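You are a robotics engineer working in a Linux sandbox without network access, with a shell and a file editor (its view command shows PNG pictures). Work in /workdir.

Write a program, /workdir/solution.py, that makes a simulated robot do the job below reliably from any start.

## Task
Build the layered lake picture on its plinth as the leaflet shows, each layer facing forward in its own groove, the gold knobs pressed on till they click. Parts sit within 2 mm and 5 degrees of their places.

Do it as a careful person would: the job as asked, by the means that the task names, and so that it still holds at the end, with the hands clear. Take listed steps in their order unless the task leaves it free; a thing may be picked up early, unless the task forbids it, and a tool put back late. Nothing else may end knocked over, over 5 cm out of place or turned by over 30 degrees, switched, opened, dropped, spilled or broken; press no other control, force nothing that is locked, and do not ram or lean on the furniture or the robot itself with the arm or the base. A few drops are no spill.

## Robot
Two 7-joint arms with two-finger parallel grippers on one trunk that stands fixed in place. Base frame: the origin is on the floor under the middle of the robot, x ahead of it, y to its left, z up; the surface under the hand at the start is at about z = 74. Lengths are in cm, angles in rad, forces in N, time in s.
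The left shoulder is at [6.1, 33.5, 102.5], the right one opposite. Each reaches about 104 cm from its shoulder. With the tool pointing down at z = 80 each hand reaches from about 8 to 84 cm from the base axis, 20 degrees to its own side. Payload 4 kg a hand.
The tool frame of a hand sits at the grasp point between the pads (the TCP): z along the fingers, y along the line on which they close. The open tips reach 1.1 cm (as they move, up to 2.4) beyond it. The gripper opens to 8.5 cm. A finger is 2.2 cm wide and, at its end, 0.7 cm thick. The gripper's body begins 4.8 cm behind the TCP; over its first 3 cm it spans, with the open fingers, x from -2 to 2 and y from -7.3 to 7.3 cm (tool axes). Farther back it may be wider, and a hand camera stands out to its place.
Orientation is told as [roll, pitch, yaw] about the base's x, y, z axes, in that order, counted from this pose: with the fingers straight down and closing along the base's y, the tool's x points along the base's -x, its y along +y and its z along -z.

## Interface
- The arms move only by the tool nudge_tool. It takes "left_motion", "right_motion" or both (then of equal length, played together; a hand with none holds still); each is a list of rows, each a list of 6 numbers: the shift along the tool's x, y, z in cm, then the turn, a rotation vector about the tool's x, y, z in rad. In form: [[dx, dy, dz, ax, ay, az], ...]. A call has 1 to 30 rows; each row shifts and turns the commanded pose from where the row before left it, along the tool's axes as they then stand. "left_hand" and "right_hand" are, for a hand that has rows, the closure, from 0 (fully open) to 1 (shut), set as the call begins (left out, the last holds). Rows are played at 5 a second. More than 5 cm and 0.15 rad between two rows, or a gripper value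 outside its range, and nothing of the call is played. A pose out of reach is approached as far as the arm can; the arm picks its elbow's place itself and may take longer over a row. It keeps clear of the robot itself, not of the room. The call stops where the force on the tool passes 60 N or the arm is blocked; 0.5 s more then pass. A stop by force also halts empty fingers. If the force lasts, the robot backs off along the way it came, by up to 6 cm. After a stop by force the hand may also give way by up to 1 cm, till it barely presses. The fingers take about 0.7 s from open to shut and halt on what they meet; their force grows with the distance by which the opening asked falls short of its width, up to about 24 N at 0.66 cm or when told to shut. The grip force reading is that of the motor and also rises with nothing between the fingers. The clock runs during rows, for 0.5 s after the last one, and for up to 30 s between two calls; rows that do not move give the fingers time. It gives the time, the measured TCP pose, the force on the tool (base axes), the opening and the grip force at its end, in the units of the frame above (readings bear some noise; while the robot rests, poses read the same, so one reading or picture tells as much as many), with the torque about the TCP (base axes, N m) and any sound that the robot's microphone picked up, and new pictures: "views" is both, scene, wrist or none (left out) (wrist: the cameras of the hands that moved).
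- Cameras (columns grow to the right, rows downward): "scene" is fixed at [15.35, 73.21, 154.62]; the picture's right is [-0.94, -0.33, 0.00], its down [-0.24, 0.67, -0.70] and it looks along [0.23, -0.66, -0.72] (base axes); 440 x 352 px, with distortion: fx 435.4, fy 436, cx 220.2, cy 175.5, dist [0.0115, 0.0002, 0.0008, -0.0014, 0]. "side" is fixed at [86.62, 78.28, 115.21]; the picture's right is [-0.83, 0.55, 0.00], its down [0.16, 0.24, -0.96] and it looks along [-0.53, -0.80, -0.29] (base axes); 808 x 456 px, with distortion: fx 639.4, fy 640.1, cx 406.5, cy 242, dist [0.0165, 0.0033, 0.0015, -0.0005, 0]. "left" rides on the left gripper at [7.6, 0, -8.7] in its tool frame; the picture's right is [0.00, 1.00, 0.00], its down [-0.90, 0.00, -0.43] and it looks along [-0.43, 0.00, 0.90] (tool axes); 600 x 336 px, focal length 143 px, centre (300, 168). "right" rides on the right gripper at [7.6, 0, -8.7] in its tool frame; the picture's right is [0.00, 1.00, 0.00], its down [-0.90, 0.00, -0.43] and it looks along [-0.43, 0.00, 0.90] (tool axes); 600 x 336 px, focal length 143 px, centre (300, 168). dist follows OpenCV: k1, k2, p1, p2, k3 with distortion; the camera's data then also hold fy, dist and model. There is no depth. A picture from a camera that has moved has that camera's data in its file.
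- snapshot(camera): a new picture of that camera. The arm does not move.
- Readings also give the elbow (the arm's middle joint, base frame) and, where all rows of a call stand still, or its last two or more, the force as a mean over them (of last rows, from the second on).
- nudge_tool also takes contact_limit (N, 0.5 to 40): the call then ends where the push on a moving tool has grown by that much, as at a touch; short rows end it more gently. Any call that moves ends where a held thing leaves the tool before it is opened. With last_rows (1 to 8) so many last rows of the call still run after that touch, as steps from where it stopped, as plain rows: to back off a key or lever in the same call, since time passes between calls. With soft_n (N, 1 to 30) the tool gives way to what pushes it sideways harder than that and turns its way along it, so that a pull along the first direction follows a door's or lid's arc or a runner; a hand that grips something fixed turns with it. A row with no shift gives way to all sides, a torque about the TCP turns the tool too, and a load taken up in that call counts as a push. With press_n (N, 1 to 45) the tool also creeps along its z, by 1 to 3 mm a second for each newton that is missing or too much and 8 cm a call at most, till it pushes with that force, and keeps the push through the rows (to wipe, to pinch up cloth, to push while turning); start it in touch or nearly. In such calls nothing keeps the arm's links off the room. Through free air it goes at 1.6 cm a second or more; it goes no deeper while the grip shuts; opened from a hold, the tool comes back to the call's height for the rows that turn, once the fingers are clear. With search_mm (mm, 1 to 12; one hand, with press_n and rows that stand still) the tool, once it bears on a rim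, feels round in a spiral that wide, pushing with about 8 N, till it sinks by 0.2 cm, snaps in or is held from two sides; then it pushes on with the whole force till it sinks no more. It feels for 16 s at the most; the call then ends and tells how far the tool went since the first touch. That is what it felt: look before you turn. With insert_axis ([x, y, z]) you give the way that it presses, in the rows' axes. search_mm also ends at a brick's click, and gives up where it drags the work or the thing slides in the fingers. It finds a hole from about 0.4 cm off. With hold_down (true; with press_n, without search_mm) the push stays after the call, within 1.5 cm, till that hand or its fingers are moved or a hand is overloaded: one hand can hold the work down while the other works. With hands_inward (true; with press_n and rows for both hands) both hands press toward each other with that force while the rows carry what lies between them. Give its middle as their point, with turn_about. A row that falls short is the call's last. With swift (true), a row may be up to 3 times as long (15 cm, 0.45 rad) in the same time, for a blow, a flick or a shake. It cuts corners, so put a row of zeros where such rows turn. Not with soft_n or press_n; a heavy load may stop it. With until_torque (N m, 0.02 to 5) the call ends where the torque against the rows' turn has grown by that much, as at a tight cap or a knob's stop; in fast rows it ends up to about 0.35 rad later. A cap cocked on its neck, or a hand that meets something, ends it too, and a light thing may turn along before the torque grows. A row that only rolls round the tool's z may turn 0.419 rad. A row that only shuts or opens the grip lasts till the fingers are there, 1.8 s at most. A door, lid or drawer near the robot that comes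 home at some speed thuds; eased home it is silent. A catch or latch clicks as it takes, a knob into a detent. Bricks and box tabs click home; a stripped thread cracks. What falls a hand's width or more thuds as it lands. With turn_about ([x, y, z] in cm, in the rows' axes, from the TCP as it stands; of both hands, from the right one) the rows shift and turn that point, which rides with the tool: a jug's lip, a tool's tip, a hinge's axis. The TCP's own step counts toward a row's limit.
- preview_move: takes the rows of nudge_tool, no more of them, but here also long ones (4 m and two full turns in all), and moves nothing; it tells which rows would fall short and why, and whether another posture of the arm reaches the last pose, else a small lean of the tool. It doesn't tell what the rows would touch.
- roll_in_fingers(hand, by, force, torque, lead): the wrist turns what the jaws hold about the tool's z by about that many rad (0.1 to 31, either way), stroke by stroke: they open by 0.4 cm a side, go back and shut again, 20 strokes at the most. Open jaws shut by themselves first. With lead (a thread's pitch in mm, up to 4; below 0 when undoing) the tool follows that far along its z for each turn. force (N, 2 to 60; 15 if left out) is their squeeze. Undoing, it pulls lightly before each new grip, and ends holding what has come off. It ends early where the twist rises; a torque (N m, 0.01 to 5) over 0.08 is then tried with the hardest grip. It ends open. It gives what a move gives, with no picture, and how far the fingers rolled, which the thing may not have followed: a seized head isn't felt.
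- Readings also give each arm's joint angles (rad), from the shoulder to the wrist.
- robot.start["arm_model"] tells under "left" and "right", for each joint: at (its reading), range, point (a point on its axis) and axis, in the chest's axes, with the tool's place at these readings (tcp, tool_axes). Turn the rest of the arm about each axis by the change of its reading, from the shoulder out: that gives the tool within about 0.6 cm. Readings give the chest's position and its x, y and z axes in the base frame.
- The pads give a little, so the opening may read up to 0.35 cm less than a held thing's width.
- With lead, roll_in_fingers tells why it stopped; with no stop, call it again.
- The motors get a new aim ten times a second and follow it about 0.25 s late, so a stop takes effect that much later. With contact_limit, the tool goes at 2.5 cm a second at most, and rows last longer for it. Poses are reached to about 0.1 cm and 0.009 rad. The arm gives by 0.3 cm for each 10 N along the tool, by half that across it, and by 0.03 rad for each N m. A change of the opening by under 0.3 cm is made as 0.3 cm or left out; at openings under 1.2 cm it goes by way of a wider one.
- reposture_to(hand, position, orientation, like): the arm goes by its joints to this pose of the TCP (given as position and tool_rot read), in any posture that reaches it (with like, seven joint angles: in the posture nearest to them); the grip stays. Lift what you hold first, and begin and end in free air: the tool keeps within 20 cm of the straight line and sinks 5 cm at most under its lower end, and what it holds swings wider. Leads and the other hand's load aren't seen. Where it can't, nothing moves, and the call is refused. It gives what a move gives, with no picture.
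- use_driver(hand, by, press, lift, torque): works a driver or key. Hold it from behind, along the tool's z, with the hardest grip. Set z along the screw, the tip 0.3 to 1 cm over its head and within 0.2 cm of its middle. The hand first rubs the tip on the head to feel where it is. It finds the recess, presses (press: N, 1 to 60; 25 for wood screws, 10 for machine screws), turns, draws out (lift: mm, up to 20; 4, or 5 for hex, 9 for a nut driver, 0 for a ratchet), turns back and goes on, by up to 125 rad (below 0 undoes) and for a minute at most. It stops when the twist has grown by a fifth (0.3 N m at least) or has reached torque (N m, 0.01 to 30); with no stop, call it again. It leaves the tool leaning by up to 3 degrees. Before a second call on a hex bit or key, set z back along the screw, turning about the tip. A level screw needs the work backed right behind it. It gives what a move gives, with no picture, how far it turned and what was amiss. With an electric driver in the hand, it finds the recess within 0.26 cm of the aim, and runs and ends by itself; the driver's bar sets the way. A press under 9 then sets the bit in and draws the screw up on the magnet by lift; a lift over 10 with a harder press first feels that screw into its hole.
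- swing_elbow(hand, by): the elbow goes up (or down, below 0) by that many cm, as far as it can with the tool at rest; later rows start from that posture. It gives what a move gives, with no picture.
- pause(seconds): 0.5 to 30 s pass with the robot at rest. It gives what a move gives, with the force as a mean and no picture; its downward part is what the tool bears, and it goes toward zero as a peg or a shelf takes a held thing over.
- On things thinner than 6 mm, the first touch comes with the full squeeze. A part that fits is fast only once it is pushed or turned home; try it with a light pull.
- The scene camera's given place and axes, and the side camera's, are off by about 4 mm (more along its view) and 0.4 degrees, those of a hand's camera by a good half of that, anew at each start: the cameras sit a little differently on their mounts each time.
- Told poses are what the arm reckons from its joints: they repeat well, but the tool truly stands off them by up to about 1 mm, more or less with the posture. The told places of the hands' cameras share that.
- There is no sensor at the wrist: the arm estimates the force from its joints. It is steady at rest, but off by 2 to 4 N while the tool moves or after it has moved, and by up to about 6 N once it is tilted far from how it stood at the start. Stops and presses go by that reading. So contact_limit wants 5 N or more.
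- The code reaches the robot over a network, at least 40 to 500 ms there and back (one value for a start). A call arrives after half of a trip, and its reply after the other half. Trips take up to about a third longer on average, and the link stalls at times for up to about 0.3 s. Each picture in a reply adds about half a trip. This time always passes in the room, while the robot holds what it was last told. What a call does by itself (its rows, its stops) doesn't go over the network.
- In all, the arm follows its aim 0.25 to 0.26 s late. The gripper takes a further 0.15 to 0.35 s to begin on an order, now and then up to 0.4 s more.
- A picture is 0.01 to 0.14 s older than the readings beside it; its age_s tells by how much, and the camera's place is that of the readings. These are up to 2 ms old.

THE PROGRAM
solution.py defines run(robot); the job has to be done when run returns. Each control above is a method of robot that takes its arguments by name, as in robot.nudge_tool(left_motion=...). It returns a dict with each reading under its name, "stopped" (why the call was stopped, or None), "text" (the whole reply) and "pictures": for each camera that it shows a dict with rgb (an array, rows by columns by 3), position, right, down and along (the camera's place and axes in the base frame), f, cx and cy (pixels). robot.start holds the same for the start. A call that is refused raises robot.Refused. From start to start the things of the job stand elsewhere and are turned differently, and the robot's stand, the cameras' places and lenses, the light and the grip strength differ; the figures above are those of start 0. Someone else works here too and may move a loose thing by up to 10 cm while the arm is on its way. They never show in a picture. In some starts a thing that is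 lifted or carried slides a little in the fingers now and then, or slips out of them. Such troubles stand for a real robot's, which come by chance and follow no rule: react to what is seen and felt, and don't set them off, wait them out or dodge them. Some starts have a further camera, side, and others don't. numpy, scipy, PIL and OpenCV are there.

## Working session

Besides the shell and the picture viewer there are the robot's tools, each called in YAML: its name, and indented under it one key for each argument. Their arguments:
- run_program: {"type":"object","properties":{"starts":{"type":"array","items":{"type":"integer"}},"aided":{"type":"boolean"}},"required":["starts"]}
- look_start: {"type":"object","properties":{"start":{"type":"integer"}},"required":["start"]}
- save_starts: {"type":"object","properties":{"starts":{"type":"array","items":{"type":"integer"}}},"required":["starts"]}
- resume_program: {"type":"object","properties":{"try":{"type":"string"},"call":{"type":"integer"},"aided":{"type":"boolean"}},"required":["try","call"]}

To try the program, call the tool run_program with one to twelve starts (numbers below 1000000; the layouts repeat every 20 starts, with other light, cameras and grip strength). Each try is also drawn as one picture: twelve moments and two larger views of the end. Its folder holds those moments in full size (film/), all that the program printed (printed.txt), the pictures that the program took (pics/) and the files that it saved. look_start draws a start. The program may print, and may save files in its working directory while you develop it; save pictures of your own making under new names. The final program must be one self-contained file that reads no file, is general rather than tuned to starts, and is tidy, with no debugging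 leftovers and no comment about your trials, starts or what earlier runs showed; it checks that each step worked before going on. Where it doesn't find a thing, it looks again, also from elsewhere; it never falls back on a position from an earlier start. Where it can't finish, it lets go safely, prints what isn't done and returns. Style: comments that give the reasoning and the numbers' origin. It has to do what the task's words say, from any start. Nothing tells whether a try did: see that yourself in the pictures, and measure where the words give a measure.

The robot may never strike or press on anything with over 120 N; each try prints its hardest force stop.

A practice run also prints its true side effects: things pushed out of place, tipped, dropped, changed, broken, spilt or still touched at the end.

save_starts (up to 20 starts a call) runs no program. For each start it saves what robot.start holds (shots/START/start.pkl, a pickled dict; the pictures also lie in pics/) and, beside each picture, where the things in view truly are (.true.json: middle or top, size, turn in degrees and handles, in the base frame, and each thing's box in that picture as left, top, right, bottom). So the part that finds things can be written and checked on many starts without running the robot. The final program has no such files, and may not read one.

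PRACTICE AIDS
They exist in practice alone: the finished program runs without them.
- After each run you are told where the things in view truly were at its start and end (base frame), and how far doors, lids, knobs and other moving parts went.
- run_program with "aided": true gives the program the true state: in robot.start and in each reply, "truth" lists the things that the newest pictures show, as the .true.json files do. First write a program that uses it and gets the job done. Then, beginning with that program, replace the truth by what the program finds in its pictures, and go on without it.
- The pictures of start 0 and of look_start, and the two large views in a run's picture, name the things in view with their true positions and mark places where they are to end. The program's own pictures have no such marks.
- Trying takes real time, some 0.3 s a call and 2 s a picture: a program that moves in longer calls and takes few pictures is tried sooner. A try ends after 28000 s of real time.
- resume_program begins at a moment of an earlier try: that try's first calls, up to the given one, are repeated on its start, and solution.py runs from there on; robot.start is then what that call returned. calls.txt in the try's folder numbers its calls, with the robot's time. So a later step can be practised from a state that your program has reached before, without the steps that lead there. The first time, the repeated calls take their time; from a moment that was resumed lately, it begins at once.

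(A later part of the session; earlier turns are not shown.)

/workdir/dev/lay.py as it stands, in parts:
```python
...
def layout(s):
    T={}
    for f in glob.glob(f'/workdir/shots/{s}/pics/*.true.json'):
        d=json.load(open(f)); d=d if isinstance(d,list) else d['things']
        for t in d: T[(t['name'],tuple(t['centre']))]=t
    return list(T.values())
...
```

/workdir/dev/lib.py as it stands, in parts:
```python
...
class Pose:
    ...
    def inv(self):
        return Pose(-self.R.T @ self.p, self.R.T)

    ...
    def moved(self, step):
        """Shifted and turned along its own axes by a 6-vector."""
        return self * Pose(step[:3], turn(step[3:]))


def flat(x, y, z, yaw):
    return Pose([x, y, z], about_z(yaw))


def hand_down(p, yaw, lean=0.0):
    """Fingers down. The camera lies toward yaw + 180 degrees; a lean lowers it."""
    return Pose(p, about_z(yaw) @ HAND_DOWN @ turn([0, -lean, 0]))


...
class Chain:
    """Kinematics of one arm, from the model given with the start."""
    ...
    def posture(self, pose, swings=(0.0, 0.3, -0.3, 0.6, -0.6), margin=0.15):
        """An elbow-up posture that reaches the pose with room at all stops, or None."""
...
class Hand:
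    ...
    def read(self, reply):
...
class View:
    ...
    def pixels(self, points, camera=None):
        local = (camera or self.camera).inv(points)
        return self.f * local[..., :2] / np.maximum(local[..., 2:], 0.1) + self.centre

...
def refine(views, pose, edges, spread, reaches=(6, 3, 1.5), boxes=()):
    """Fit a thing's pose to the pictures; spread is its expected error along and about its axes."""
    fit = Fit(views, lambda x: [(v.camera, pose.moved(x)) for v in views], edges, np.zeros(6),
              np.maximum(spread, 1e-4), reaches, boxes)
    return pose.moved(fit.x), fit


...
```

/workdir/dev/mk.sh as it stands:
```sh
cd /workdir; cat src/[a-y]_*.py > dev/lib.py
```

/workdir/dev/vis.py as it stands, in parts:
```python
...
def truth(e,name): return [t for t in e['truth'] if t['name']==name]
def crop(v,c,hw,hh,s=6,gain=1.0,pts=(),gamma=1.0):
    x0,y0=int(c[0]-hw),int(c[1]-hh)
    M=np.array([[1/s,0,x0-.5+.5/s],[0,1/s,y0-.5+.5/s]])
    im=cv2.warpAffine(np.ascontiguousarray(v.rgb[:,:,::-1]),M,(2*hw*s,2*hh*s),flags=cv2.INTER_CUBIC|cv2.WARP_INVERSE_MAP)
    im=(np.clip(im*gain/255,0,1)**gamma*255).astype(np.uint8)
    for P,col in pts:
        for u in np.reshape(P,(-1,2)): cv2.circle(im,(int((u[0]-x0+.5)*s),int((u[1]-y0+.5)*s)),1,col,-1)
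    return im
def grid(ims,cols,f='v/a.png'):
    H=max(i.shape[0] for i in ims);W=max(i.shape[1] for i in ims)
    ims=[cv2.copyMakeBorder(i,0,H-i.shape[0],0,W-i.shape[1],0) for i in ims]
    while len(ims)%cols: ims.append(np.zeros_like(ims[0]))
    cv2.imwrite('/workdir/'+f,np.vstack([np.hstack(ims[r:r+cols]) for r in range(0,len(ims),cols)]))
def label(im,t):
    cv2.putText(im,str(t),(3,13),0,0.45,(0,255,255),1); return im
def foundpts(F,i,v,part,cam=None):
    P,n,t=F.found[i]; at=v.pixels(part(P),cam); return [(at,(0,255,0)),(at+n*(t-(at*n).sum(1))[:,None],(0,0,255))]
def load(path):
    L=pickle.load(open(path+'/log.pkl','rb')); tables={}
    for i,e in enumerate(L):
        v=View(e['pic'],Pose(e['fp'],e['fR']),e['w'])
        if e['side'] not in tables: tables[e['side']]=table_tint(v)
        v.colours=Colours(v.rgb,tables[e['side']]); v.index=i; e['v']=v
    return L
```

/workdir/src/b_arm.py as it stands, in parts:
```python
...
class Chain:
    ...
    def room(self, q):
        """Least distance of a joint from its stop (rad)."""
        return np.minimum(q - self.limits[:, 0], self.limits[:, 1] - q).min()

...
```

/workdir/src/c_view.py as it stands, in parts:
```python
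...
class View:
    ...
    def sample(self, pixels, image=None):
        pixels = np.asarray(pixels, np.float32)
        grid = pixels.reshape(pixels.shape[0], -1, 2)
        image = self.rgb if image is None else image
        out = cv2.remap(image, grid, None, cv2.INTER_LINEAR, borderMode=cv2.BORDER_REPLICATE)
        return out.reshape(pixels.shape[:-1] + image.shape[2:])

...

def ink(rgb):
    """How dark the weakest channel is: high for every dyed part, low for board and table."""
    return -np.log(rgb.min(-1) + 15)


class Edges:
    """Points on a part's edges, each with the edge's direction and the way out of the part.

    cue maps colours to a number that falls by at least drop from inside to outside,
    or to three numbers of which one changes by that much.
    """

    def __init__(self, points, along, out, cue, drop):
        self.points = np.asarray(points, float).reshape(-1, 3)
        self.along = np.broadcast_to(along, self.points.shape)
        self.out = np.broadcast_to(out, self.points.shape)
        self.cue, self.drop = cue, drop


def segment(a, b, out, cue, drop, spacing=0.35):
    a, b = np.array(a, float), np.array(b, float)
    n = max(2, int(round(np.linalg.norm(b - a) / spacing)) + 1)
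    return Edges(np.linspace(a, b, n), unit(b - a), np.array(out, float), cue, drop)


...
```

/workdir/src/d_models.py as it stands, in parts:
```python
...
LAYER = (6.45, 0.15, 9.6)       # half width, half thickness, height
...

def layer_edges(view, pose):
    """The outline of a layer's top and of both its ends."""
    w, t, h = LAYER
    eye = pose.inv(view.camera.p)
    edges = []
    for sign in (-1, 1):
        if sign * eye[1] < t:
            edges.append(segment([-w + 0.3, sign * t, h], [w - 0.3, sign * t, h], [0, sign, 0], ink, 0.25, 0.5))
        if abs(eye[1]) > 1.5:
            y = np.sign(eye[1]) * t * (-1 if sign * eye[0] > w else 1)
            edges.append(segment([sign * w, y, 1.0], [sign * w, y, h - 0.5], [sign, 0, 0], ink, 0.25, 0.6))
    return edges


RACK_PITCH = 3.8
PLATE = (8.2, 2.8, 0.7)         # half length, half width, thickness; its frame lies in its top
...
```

```bash
cd /workdir; for s in 2 6 10 13 15 18; do echo "== $s"; grep -v -e swing -e Traceback -e '^    ' -e '^  File' -e '^$' runs/010_start$s/notes.txt | sed -n '/^rack/,$p' | cut -c1-330; done
```

```text
== 2
rack [42.1 28.5 74.8] -87.0 0.44473984837532043 [4 2 6 0 5 3 1] [0.13 0.09 0.08 0.2  0.36 0.18 0.09] [[-0.5899999737739563, 0.5, -0.9200000166893005], [-0.3100000023841858, 0.10999999940395355, -0.9800000190734863], [0.25, 0.3400000035762787, -0.5899999737739563], [-0.15000000596046448, -0.38999998569488525, -0.18000000715255737
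sky 21 [ 0.45  0.1  -0.03] [-0.15  0.01 -0.6 ] [0.04 0.02] 46 56 [ 0.65 -1.   -0.75] 0.38468862188388436
  ~true in hand 22 sky layer [0.11 0.1  6.03] tilt 0
  ~true in hand 23 sky layer [-0.05  0.01  6.02] tilt 0
  plinth 23 [-0.02  0.   -0.01] 0.01 [0.02 0.01] 144 145
  plinth 24 [ 0.05  0.01 -0.  ] 0.04 [0.01 0.01] 129 130
mountain 25 [-0.67  0.04 -0.01] [ 0.08 -0.01 -2.69] [0.06 0.02] 35 56 [ 0.18  0.29 -0.43] 0.11367265819262772
  ~true in hand 26 mountain layer [ 0.48 -0.02  6.02] tilt 0
  ~true in hand 27 mountain layer [0.7  0.05 5.98] tilt 0
  plinth 27 [-0.02 -0.    0.03] -0.06 [0.02 0.01] 136 137
   #85 t146 nudge l {'contact_limit': 6} [36.74  4.56 97.05] F [-0.4  0.   1.3] w 0.29 stopped in row 3 (left hand): the force on the tool changed by as much as was asked 
!! set_layer ('mountain',) the mountain layer doesn't slide in 85
  ~true in hand 28 mountain layer [ 0.65 -0.    6.01] tilt 0
  ~true in hand 29 mountain layer [ 0.73 -0.02  6.03] tilt 0
<run_path>.Trouble: the mountain layer doesn't slide in
== 6
rack [51.7 26.4 74.8] -93.0 0.45108291506767273 [4 2 6 0 5 3 1] [0.09 0.1  0.08 0.1  0.29 0.26 0.05] [[-0.41999998688697815, 0.3400000035762787, -0.8899999856948853], [-0.3100000023841858, 0.05999999865889549, -1.2100000381469727], [0.1899999976158142, 0.23999999463558197, -0.5299999713897705], [-0.11999999731779099, -0.30000001
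sky 21 [-0.64 -0.04 -0.02] [ 0.08 -0.01 -2.34] [0.06 0.03] 35 56 [ 0.55 -0.72 -0.76] 0.13454583155828725
  ~true in hand 22 sky layer [ 0.81 -0.17  6.13] tilt 1
  ~true in hand 23 sky layer [0.78 0.12 6.1 ] tilt 0
  plinth 23 [ 0.01  0.02 -0.  ] -0.07 [0.02 0.01] 145 145
   #71 t126 nudge l {'contact_limit': 6} [54.66  7.01 97.01] F [-0.8 -0.5  1.1] w 0.29 stopped in row 4 (left hand): the force on the tool changed by as much as was asked 
!! set_layer ('sky',) the sky layer doesn't slide in 71
  ~true in hand 24 sky layer [0.85 0.13 6.1 ] tilt 1
  ~true in hand 25 sky layer [0.86 0.04 6.12] tilt 1
<run_path>.Trouble: the sky layer doesn't slide in
== 10
rack [37.9 19.5 74.8] -93.0 0.49664026498794556 [4 2 6 0 5 3 1] [0.1  0.72 0.08 0.16 0.47 0.04 0.06] [[-0.5199999809265137, 0.41999998688697815, -1.100000023841858], [-0.30000001192092896, 0.07999999821186066, -1.2599999904632568], [0.7799999713897705, 0.5799999833106995, -1.8700000047683716], [-0.17000000178813934, -0.569999992
sky 21 [-0.74 -0.12 -0.02] [ 0.08 -0.01 -1.87] [0.06 0.02] 37 56 [ 0.54 -0.67 -0.74] 0.1193767887518907
  ~true in hand 22 sky layer [ 0.5  -0.21  6.06] tilt 0
  ~true in hand 23 sky layer [0.41 0.04 6.06] tilt 0
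  plinth 23 [ 0.03 -0.01  0.01] 0.07 [0.02 0.01] 135 145
   #71 t113 nudge l {'contact_limit': 6} [35.58 -9.37 96.07] F [ 0.3 -0.8 -1. ] w 0.27 stopped in row 6 (left hand): the force on the tool changed by as much as was asked 
!! set_layer ('sky',) the sky layer doesn't slide in 71
  ~true in hand 24 sky layer [ 1.09 -0.03  5.88] tilt 10
  ~true in hand 25 sky layer [ 1.06 -0.02  5.83] tilt 9
<run_path>.Trouble: the sky layer doesn't slide in
== 13
rack [38.8 33.6 74.8] -90.0 0.46062520146369934 [4 2 6 0 5 3 1] [0.08 0.12 0.29 0.25 0.43 0.61 0.13] [[-0.6499999761581421, 0.47999998927116394, -0.9700000286102295], [-0.3700000047683716, 0.10999999940395355, -0.949999988079071], [0.25, 0.33000001311302185, -0.44999998807907104], [0.05000000074505806, -0.019999999552965164, 0.3
sky 21 [-0.53  0.16 -0.01] [ 0.07 -0.01 -2.5 ] [0.06 0.02] 37 56 [ 0.54 -0.66 -0.78] 0.13017081588908702
  ~true in hand 22 sky layer [0.66 0.   6.1 ] tilt 0
  ~true in hand 23 sky layer [0.65 0.04 6.11] tilt 0
  plinth 23 [-0.    0.03  0.02] -0.06 [0.02 0.01] 145 145
   #72 t140 nudge l {'contact_limit': 6} [45.6  12.2  97.08] F [ 0.8 -1.2 -1.7] w 0.3 stopped in row 3 (left hand): the force on the tool changed by as much as was asked 
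!! set_layer ('sky',) the sky layer doesn't slide in 72
  ~true in hand 24 sky layer [0.74 0.01 6.03] tilt 1
  ~true in hand 25 sky layer [ 0.73 -0.04  6.04] tilt 1
<run_path>.Trouble: the sky layer doesn't slide in
== 15
rack [38.5 32.4 74.8] -94.5 0.4571915566921234 [4 2 6 0 5 3 1] [0.09 0.07 0.09 0.11 0.25 0.18 0.12] [[-0.5, 0.41999998688697815, -0.9700000286102295], [-0.36000001430511475, 0.10000000149011612, -1.340000033378601], [0.20999999344348907, 0.25, -0.6600000262260437], [-0.18000000715255737, -0.3799999952316284, -0.25], [0.469999998
sky 21 [ 1.22  0.3  -0.01] [-0.04  0.01  0.15] [0.05 0.03] 33 56 [ 0.61 -0.63 -0.79] 0.17841963665382007
!! set_layer ('sky',) the sky layer isn't where it was 64
  board [38.5 31.8 74.8] 177.0 0.6975777745246887
rack [38.5 32.1 74.8] -93.0 0.47182685136795044 [0 1 2 3 4 5 6] [0.07 0.03 0.08 0.18 0.19 0.2  0.14] [[0.46000000834465027, -0.6200000047683716, -0.25999999046325684], [0.2199999988079071, 0.2800000011920929, -0.8100000023841858], [0.019999999552965164, 0.03999999910593033, -1.350000023841858], [-0.550000011920929, 0.43999999761
sky 24 [ 0.37 -0.1  -0.04] [ 0.16 -0.01 -1.23] [0.05 0.02] 54 56 [ 0.62 -0.92 -0.85] 0.3169401697382135
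  ~true in hand 25 sky layer [0.05 0.01 6.02] tilt 0
  ~true in hand 26 sky layer [-0.01  0.06  6.04] tilt 0
  plinth 26 [ 0.04  0.02 -0.05] -0.08 [0.02 0.01] 145 145
  plinth 27 [-0.02 -0.   -0.04] 0.09 [0.01 0.01] 131 131
!! set_layer ('mountain',) out of the left hand's reach 82
!! set_layer ('mountain',) out of the left hand's reach 82
<run_path>.Trouble: gave up
== 18
rack [49.3 22.5 74.8] -85.5 0.4126705825328827 [4 2 6 0 5 3 1] [0.18 0.1  0.16 0.14 0.39 0.22 0.13] [[-0.550000011920929, 0.47999998927116394, -0.8399999737739563], [-0.33000001311302185, 0.11999999731779099, -0.8999999761581421], [0.23999999463558197, 0.3400000035762787, -0.5400000214576721], [-0.15000000596046448, -0.349999994
sky 21 [-0.23  0.09 -0.01] [ 0.08 -0.   -3.81] [0.07 0.02] 34 56 [ 0.49 -0.63 -0.8 ] 0.128276762872573
  ~true in hand 22 sky layer [ 0.99 -0.02  6.12] tilt 0
  ~true in hand 23 sky layer [0.91 0.08 6.09] tilt 0
  plinth 23 [ 0.01  0.01 -0.01] -0.00 [0.02 0.01] 145 145
   #71 t126 nudge l {'contact_limit': 6} [47.78  2.7  97.04] F [-0.1 -0.8 -0.4] w 0.29 stopped in row 4 (left hand): the force on the tool changed by as much as was asked 
!! set_layer ('sky',) the sky layer doesn't slide in 71
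  ~true in hand 24 sky layer [1.07 0.02 6.12] tilt 3
  ~true in hand 25 sky layer [1.09 0.09 6.01] tilt 3
<run_path>.Trouble: the sky layer doesn't slide in
```

```bash
cd /workdir && cat > dev/t24.py <<'E'
exec(open('dev/vis.py').read())
ims=[]
for s,i in ((18,21),(2,21),(2,25),(15,21)):
    L=load(f'runs/010_start{s}'); e=L[i]; v=e['v']
    t=truth(e,'sky layer' if i==21 else 'mountain layer')[0]; P=flat(*t['centre'][:2],74.8,np.radians(t['yaw']))
    Q,F=refine([v],P,layer_edges,[0.4, 0.4, 0.05, 0.003, 0.002, 0.04], (5, 2.5, 1.5))
    print(t,F.x,F.count,F.sought,P.inv(v.camera.p))
    ims.append(label(crop(v,v.pixels(P([0,0,7])),95,110,4,pts=foundpts(F,0,v,Q)),s))
grid(ims,2)
E
python3 dev/t24.py
```

```text
{'name': 'sky layer', 'centre': [53.2, 22.1, 79.6], 'size': [12.9, 0.3, 9.6], 'yaw': -86.0, 'tilt': 0, 'foot_top_z': [74.8, 84.4]} [-0.88  0.03 -0.01  0.   -0.   -0.05] 33 56 [ 0.31 -3.16 24.69]
{'name': 'sky layer', 'centre': [46.1, 28.4, 79.6], 'size': [12.9, 0.3, 9.6], 'yaw': -88.0, 'tilt': 0, 'foot_top_z': [74.8, 84.4]} [ 0.71  0.27 -0.   -0.    0.    0.01] 37 56 [-1.24  3.14 24.4 ]
{'name': 'mountain layer', 'centre': [38.5, 28.1, 79.6], 'size': [12.9, 0.3, 9.6], 'yaw': -88.0, 'tilt': 0, 'foot_top_z': [74.8, 84.4]} [-0.5  -0.04 -0.01  0.   -0.   -0.04] 35 56 [ 1.02 -3.38 24.58]
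{'name': 'sky layer', 'centre': [42.2, 31.4, 79.6], 'size': [12.9, 0.3, 9.6], 'yaw': -94.0, 'tilt': 0, 'foot_top_z': [74.8, 84.4]} [ 0.57  0.09 -0.02 -0.    0.   -0.05] 33 56 [-1.7   3.29 24.85]
```

View /workdir/v/a.png

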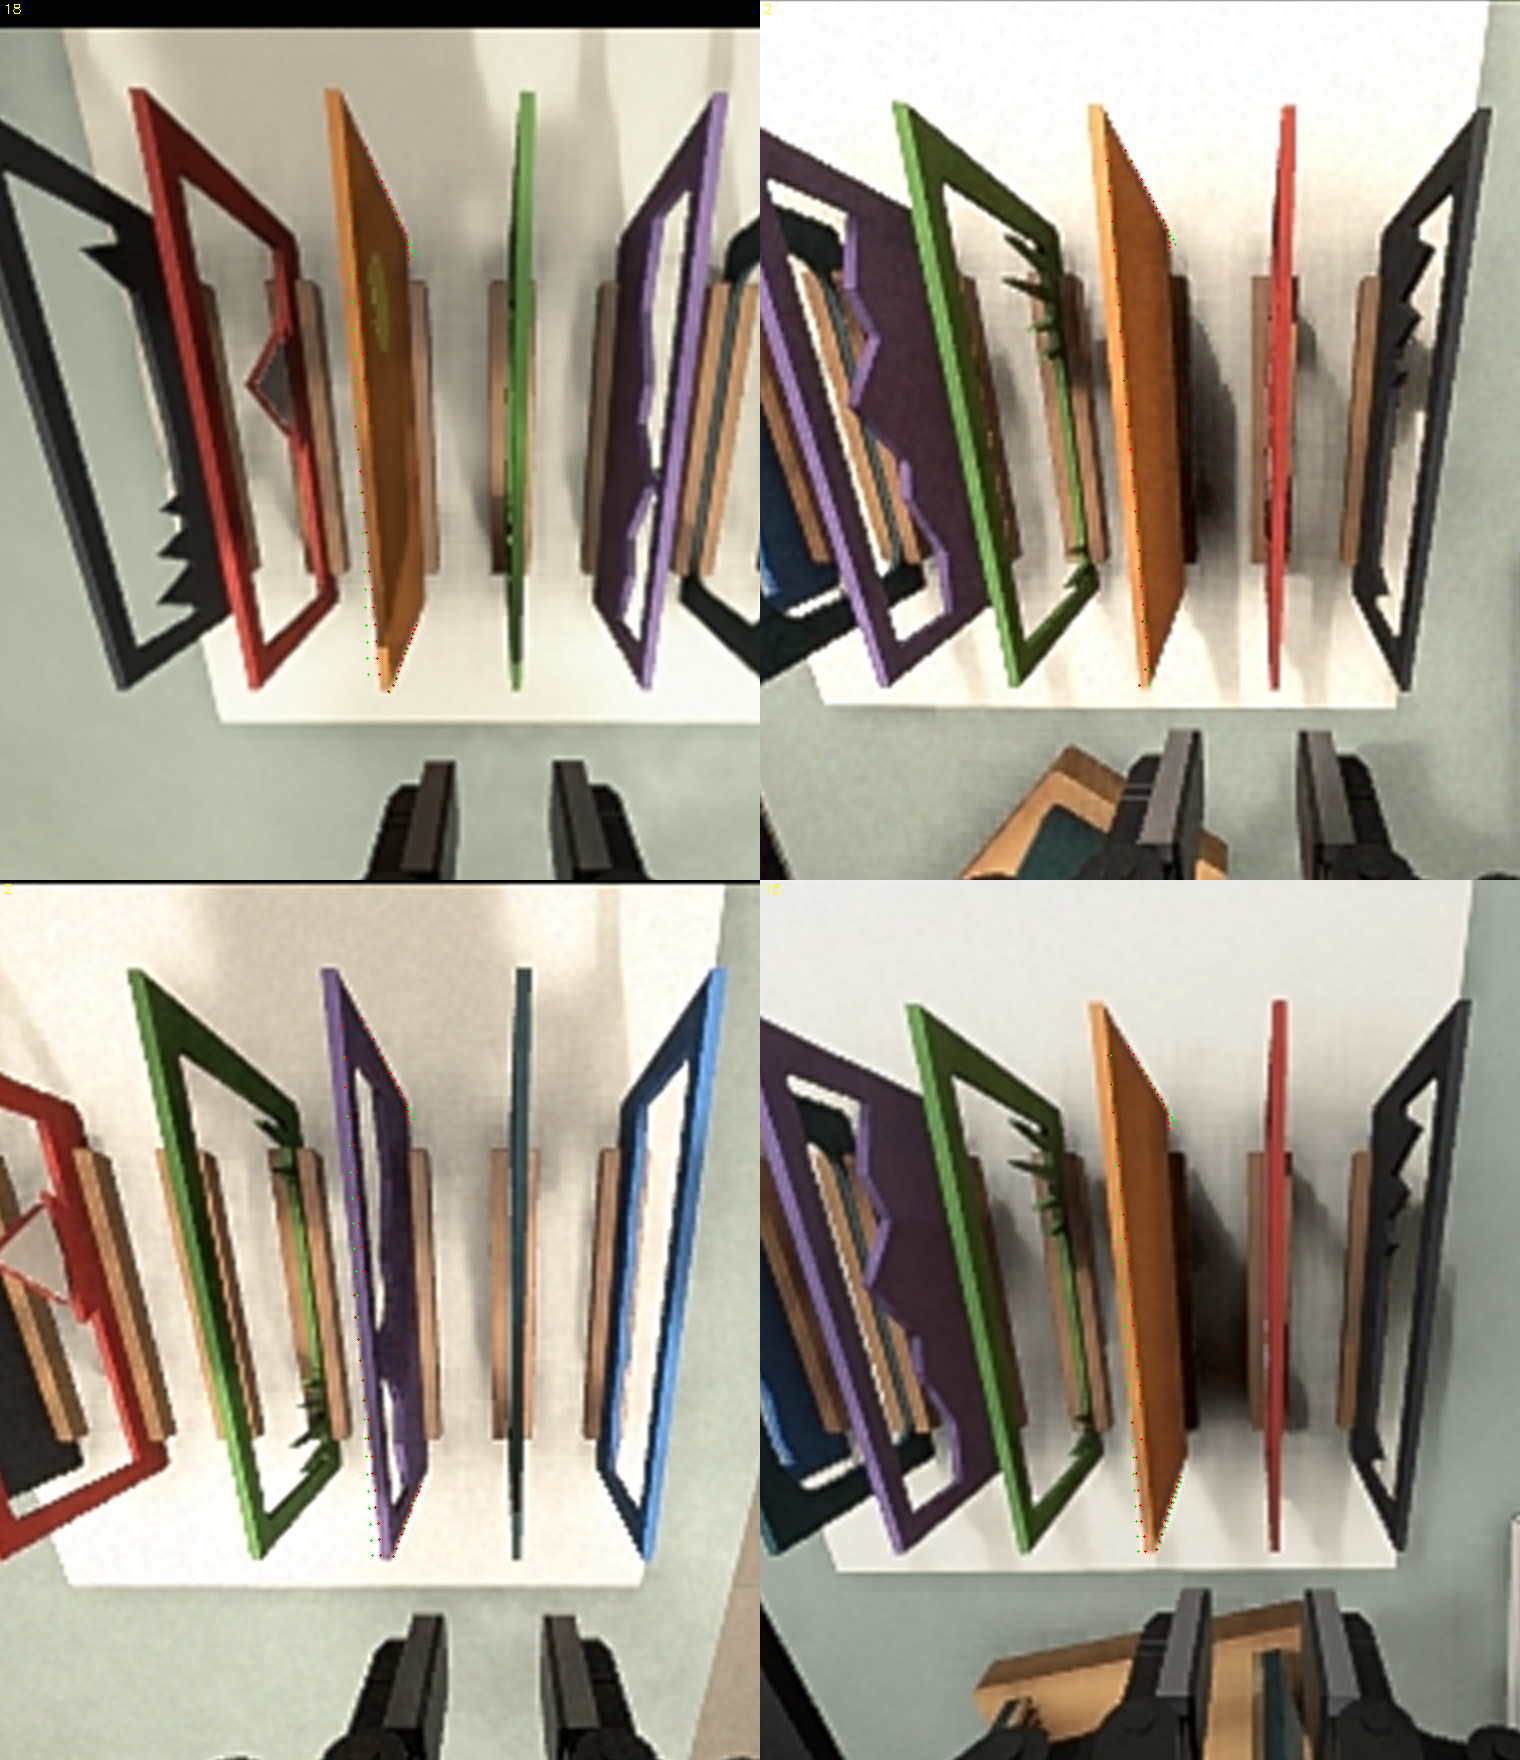

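```bash
cd /workdir && python3 - <<'E'
p='src/c_view.py'; s=open(p).read()
a=s.index("def ink"); b=s.index("class Edges")
s=s[:a]+'''def ink(rgb):
    """High for what is dyed or dark, low for the white board."""
    return (rgb.max(-1) - 2 * rgb.min(-1)) / 100


'''+s[b:]
open(p,'w').write(s)
p='src/d_models.py'; s=open(p).read()
a=s.index("def layer_edges"); b=s.index("RACK_PITCH =")
s=s[:a]+'''def layer_edges(view, pose):
    """The outline of a layer seen edge-on from above, where it stands out beyond the rack's rails."""
    w, t, h = LAYER
    eye = pose.inv(view.camera.p)
    edges = []
    for end in (-1, 1):
        edges.append(segment([end * w, -0.06, h], [end * w, 0.06, h], [end, 0, 0], ink, 0.2, 0.03))
        for face in (-1, 1):
            inner = [end * w, face * t, 2.5] if face * eye[1] > t else [end * 4.3, face * t, h]
            edges.append(segment(inner, [end * (w - 0.2), face * t, h - 0.05], [0, face, 0], ink, 0.2,
                                 np.linalg.norm(np.subtract(inner, [end * w, 0, h])) / 7))
    return edges


'''+s[b:]
open(p,'w').write(s)
E
sh dev/mk.sh; cat > dev/t24.py <<'E'
exec(open('dev/vis.py').read())
ims=[]; rng=np.random.default_rng(0)
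for s,i in ((18,21),(2,21),(2,25),(15,21),(15,24),(6,21),(10,21),(13,21)):
    L=load(f'runs/010_start{s}'); e=L[i]; v=e['v']
    t=min((t for t in e['truth'] if t['size'][0]==12.9),key=lambda t:abs(flat(*t['centre'],np.radians(t['yaw'])).inv(v.camera.p)[1])); P=flat(*t['centre'][:2],74.8,np.radians(t['yaw']))
    out=[]
    for k in range(4):
        G=P.moved(np.r_[rng.uniform(-.9,.9),rng.uniform(-.4,.4),0,0,0,rng.uniform(-.03,.03)])
        Q,F=refine([v],G,layer_edges,[0.6, 0.4, 0.05, 0.003, 0.002, 0.04], (7,7, 3, 1.5))
        d=P.inv*Q; out.append((d.p[:2],round(np.degrees(d.yaw),1),round(F.share,2)))
    top=np.median(v.sample(v.pixels(Q([[x,0,9.6] for x in np.arange(-6,6.1,.5)])),v.colours.tint),0)
    print(s,t['name'],P.inv(v.camera.p),*out,top)
    ims.append(label(crop(v,v.pixels(P([0,0,7])),20,100,5,pts=foundpts(F,0,v,Q)),s))
grid(ims,8)
st=pickle.load(open('shots/15/start.pkl','rb')); C=Chain(st,'left')
for yaw in (-94,86):
  for x,y in ((34.6,32),(27,32.5)):
    print(yaw,x,[None if (q:=C.posture(hand_down([x,y,85.7],np.radians(yaw)),(sw,),0.0)) is None else q for sw in (0,.5)])
for yaw in (9,189): print(yaw,[C.posture(hand_down([38.2,12.6,87.3],np.radians(yaw)),(sw,),0.0) for sw in (0,.5,-.5)])
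print(C.limits)
E
python3 dev/t24.py
```

```text
18 reeds layer [ 0.37  0.54 24.69] (array([-0.14, -0.07]), np.float64(0.0), 0.88) (array([-0.14, -0.07]), np.float64(0.1), 0.88) (array([-0.14, -0.07]), np.float64(0.1), 0.88) (array([-0.13, -0.07]), np.float64(0.0), 0.85) [-0.24 -0.52 -0.25]
2 boat layer [-1.28 -0.66 24.4 ] (array([ 0.08, -0.06]), np.float64(0.5), 1.0) (array([ 0.08, -0.05]), np.float64(0.4), 1.0) (array([ 0.08, -0.05]), np.float64(0.4), 1.0) (array([ 0.07, -0.05]), np.float64(0.5), 1.0) [ 0.88 -0.07 -0.69]
2 window mount [ 0.95  0.42 24.58] (array([ 0.04, -0.04]), np.float64(0.5), 1.0) (array([ 0.04, -0.03]), np.float64(0.4), 1.0) (array([ 0.04, -0.04]), np.float64(0.4), 1.0) (array([ 0.04, -0.04]), np.float64(0.4), 1.0) [-0.12  0.03 -0.83]
15 boat layer [-1.63 -0.52 24.85] (array([0.08, 0.  ]), np.float64(-0.1), 0.88) (array([0.08, 0.  ]), np.float64(-0.2), 0.88) (array([0.08, 0.  ]), np.float64(-0.2), 0.88) (array([0.08, 0.  ]), np.float64(-0.2), 0.88) [ 0.88 -0.07 -0.87]
15 reeds layer [ 0.68  0.69 24.82] (array([-0.15, -0.03]), np.float64(-0.1), 0.88) (array([-0.15, -0.03]), np.float64(-0.1), 0.88) (array([-0.15, -0.03]), np.float64(-0.1), 0.88) (array([-0.15, -0.03]), np.float64(-0.1), 0.88) [-0.24 -0.5  -0.15]
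6 reeds layer [ 0.92  0.51 24.75] (array([-0.14, -0.07]), np.float64(0.2), 1.0) (array([-0.14, -0.07]), np.float64(0.2), 1.0) (array([-0.14, -0.06]), np.float64(0.2), 0.93) (array([-0.14, -0.07]), np.float64(0.2), 0.88) [-0.18 -0.51 -0.09]
10 reeds layer [ 1.17  0.46 25.13] (array([ 0.01, -0.14]), np.float64(-0.3), 0.9) (array([ 0.01, -0.15]), np.float64(-0.3), 0.9) (array([ 0.01, -0.14]), np.float64(-0.3), 0.95) (array([ 0.01, -0.14]), np.float64(-0.3), 0.95) [-0.25 -0.51 -0.07]
13 reeds layer [ 1.04  0.62 25.22] (array([-0.02, -0.  ]), np.float64(0.1), 0.95) (array([-0.02, -0.01]), np.float64(0.1), 0.95) (array([-0.01, -0.  ]), np.float64(0.1), 0.97) (array([-0.01, -0.  ]), np.float64(0.1), 0.97) [-0.22 -0.51 -0.11]
-94 34.6 [array([ 0.03,  0.28,  0.  ,  2.29, -0.  ,  0.58, -1.53]), array([ 0.44,  0.29,  0.5 ,  2.3 , -0.25,  0.6 , -1.25])]
-94 27 [array([ 0.02,  0.14,  0.  ,  2.5 , -0.  ,  0.5 , -1.52]), array([ 0.46,  0.14,  0.5 ,  2.51, -0.14,  0.51, -1.35])]
86 34.6 [array([ 0.03,  0.28,  0.  ,  2.29, -0.  ,  0.58,  1.61]), array([ 0.44,  0.29,  0.5 ,  2.3 , -0.25,  0.6 ,  1.89])]
86 27 [array([ 0.02,  0.14,  0.  ,  2.5 , -0.  ,  0.5 ,  1.62]), array([ 0.46,  0.14,  0.5 ,  2.51, -0.14,  0.51,  1.79])]
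9 [array([ 0.56,  0.41,  0.  ,  1.98, -0.  ,  0.75,  2.42]), array([ 0.93,  0.43,  0.5 ,  2.  , -0.29,  0.78,  2.72]), array([ 0.19,  0.46, -0.5 ,  1.97,  0.31,  0.79,  2.12])]
189 [array([ 0.56,  0.41,  0.  ,  1.98, -0.  ,  0.75, -0.72]), array([ 0.94,  0.43,  0.5 ,  2.  , -0.29,  0.78, -0.43]), array([ 0.19,  0.46, -0.5 ,  1.97,  0.31,  0.79, -1.02])]
[[-3.05  3.05]
 [-2.2   2.2 ]
 [-3.05  3.05]
 [ 0.03  2.53]
 [-3.05  3.05]
 [-2.04  2.04]
 [-3.05  3.05]]
```

View /workdir/v/a.png

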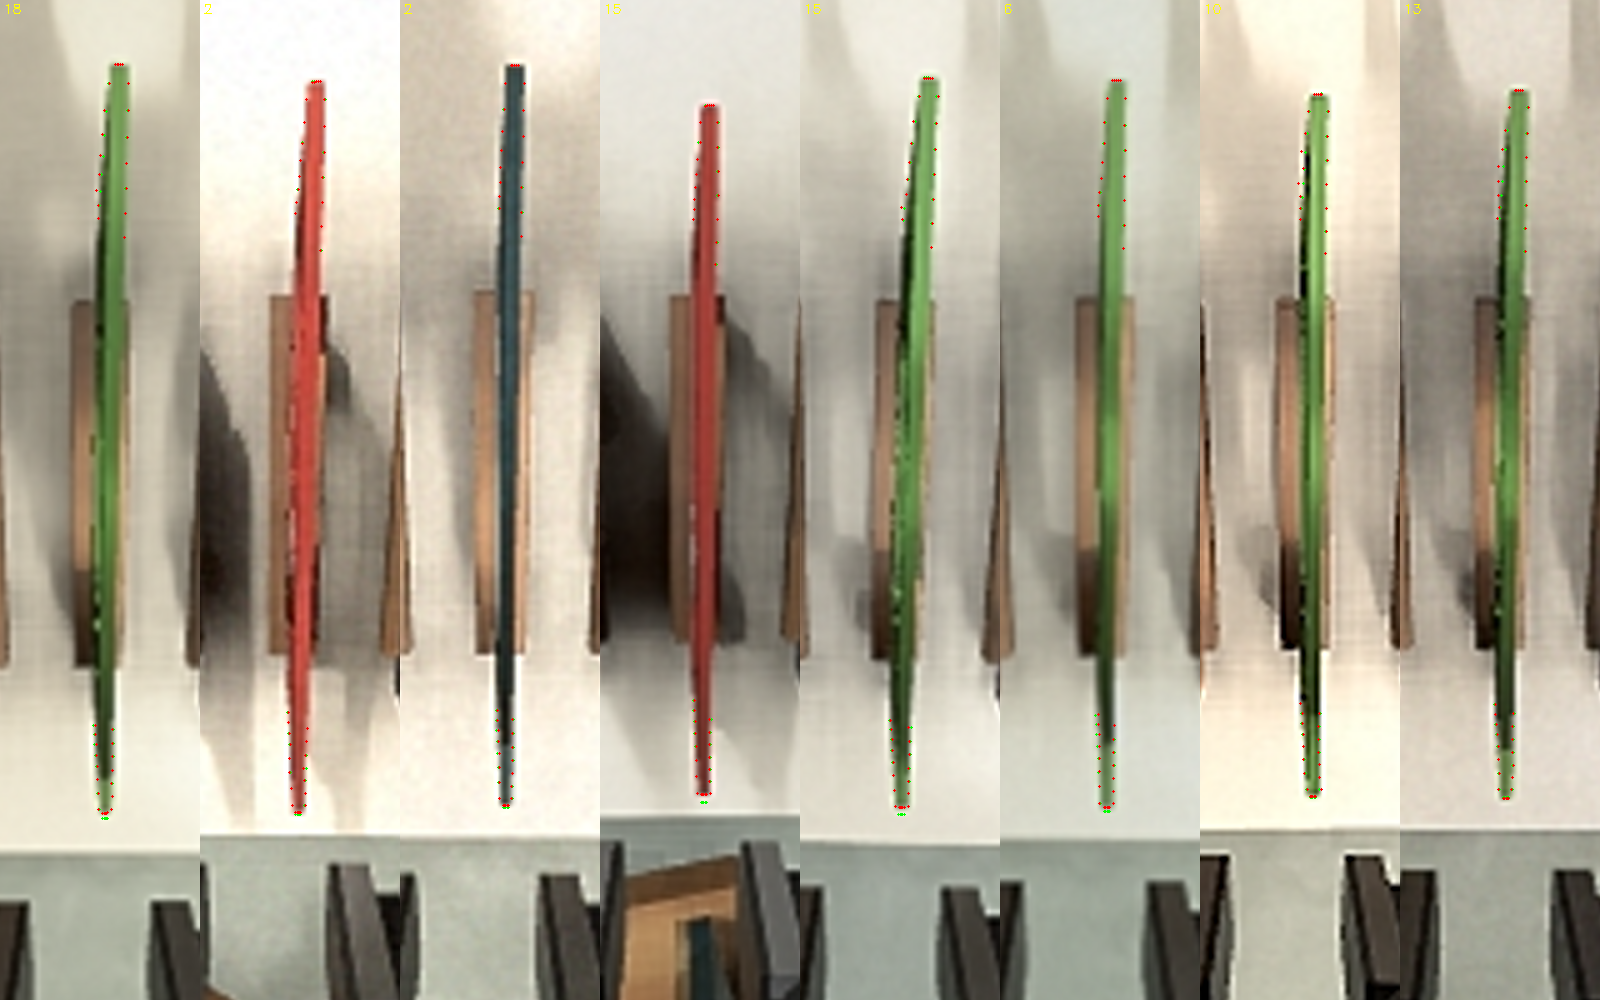

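```bash
cd /workdir && python3 - <<'E'
p='src/b_arm.py'; s=open(p).read()
s=s.replace('''        """Least distance of a joint from its stop (rad)."""
        return np.minimum(q - self.limits[:, 0], self.limits[:, 1] - q).min()''','''        """Least distance of a joint from its stop (rad). The elbow needs far less: the pose fixes its bend."""
        return np.minimum(q - self.limits[:, 0], (self.limits[:, 1] - q) * [1, 1, 1, 12, 1, 1, 1]).min()''')
open(p,'w').write(s)
E
sh dev/mk.sh; sed -i 's/\[0.6, 0.4, 0.05, 0.003, 0.002, 0.04\]/[0.6, 0.4, 0.3, 0.003, 0.002, 0.04]/; s/out.append((d.p\[:2\]/out.append((d.p/; s/range(4)/range(1)/' dev/t24.py; python3 dev/t24.py | head -8
cat > dev/t25.py <<'E'
exec(open('dev/vis.py').read()); sys.path.insert(0,'dev'); from lay import layout
for s in range(20):
    st=pickle.load(open(f'shots/{s}/start.pkl','rb')); C=Chain(st,'left')
    t=[t for t in layout(s) if t['name']=='lake layer'][0]
    q=C.posture(hand_down([*t['centre'][:2],85.7],np.radians(t['yaw'])),(0,),-9)
    print(s,t['centre'][:2],C.points[1],q[3].round(2),end=' | ')
E
python3 dev/t25.py
```

```text
18 reeds layer [ 0.37  0.54 24.69] (array([-0.08, -0.07, -0.18]), np.float64(0.0), 1.0) [-0.24 -0.52 -0.26]
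2 boat layer [-1.28 -0.66 24.4 ] (array([ 0.06, -0.05, -0.13]), np.float64(0.4), 1.0) [ 0.89 -0.07 -0.7 ]
2 window mount [ 0.95  0.42 24.58] (array([ 0.06, -0.04, -0.12]), np.float64(0.4), 1.0) [-0.12  0.03 -0.83]
15 boat layer [-1.63 -0.52 24.85] (array([ 0.01,  0.01, -0.25]), np.float64(-0.2), 1.0) [ 0.9  -0.07 -0.88]
15 reeds layer [ 0.68  0.69 24.82] (array([-0.07, -0.04, -0.23]), np.float64(-0.1), 1.0) [-0.24 -0.5  -0.16]
6 reeds layer [ 0.92  0.51 24.75] (array([-0.1 , -0.07, -0.15]), np.float64(0.2), 1.0) [-0.18 -0.52 -0.11]
10 reeds layer [ 1.17  0.46 25.13] (array([ 0.02, -0.14, -0.09]), np.float64(-0.3), 0.95) [-0.25 -0.51 -0.07]
13 reeds layer [ 1.04  0.62 25.22] (array([-0.02, -0.  ,  0.03]), np.float64(0.1), 0.95) [-0.22 -0.51 -0.11]
0 [26.9, 27.8] [  6.05  33.52 102.49] 2.48 | 1 [41.4, 28.4] [  5.89  33.54 102.48] 2.08 | 2 [30.9, 27.8] [  6.31  33.43 102.49] 2.38 | 3 [32.6, 28.5] [  6.2   33.48 102.5 ] 2.33 | 4 [27.6, 23.5] [  5.71  33.45 102.49] 2.43 | 5 [26.9, 28.4] [  6.03  33.53 102.48] 2.49 | 6 [40.4, 26.8] [  5.56  33.34 102.47] 2.1 | 7 [32.6, 13.5] [  5.87  33.52 102.49] 2.16 | 8 [35.4, 23.4] [  5.91  33.54 102.48] 2.22 | 9 [33.5, 17.7] [  5.83  33.51 102.47] 2.2 | 10 [26.6, 20.1] [  5.59  33.36 102.48] 2.41 | 11 [26.6, 13.3] [  6.06  33.53 102.47] 2.29 | 12 [33.7, 26.5] [  5.82  33.51 102.49] 2.29 | 13 [27.6, 33.5] [  6.2   33.48 102.48] 2.48 | 14 [42.6, 26.8] [  6.31  33.43 102.45] 2.03 | 15 [27.0, 32.5] [  5.94  33.55 102.49] 2.5 | 16 [31.5, 16.1] [  5.93  33.52 102.46] 2.23 | 17 [25.9, 33.1] [  5.99  33.53 102.46] 2.53 | 18 [38.1, 21.1] [  5.72  33.45 102.48] 2.12 | 19 [31.3, 15.6] [  5.82  33.5  102.48] 2.23 | 
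```

```bash
cd /workdir && cat > dev/t26.py <<'E'
exec(open('dev/vis.py').read())
ims=[]
for s,ii in ((2,(22,23,26,27)),(10,(22,23,24,25)),(15,(25,26)),(18,(22,23))):
    L=load(f'runs/010_start{s}')
    for i in ii:
        e=L[i]; v=e['v']; t=min((t for t in e['truth'] if t['size'][0]==12.9),key=lambda t:np.linalg.norm(v.tool.inv(t['centre'])-[0,0,6.1]))
        c=v.tool.inv(t['centre']); pts=v.pixels(v.tool([c+[6.45,0.4,-4.8],c+[6.45,0.4,4.8]]))
        ims.append(label(crop(v,(300,130),25,70,5,pts=[(pts,(0,255,255))]),(s,i)))
grid(ims,6)
E
python3 dev/t26.py
```

```text
(no output)
```

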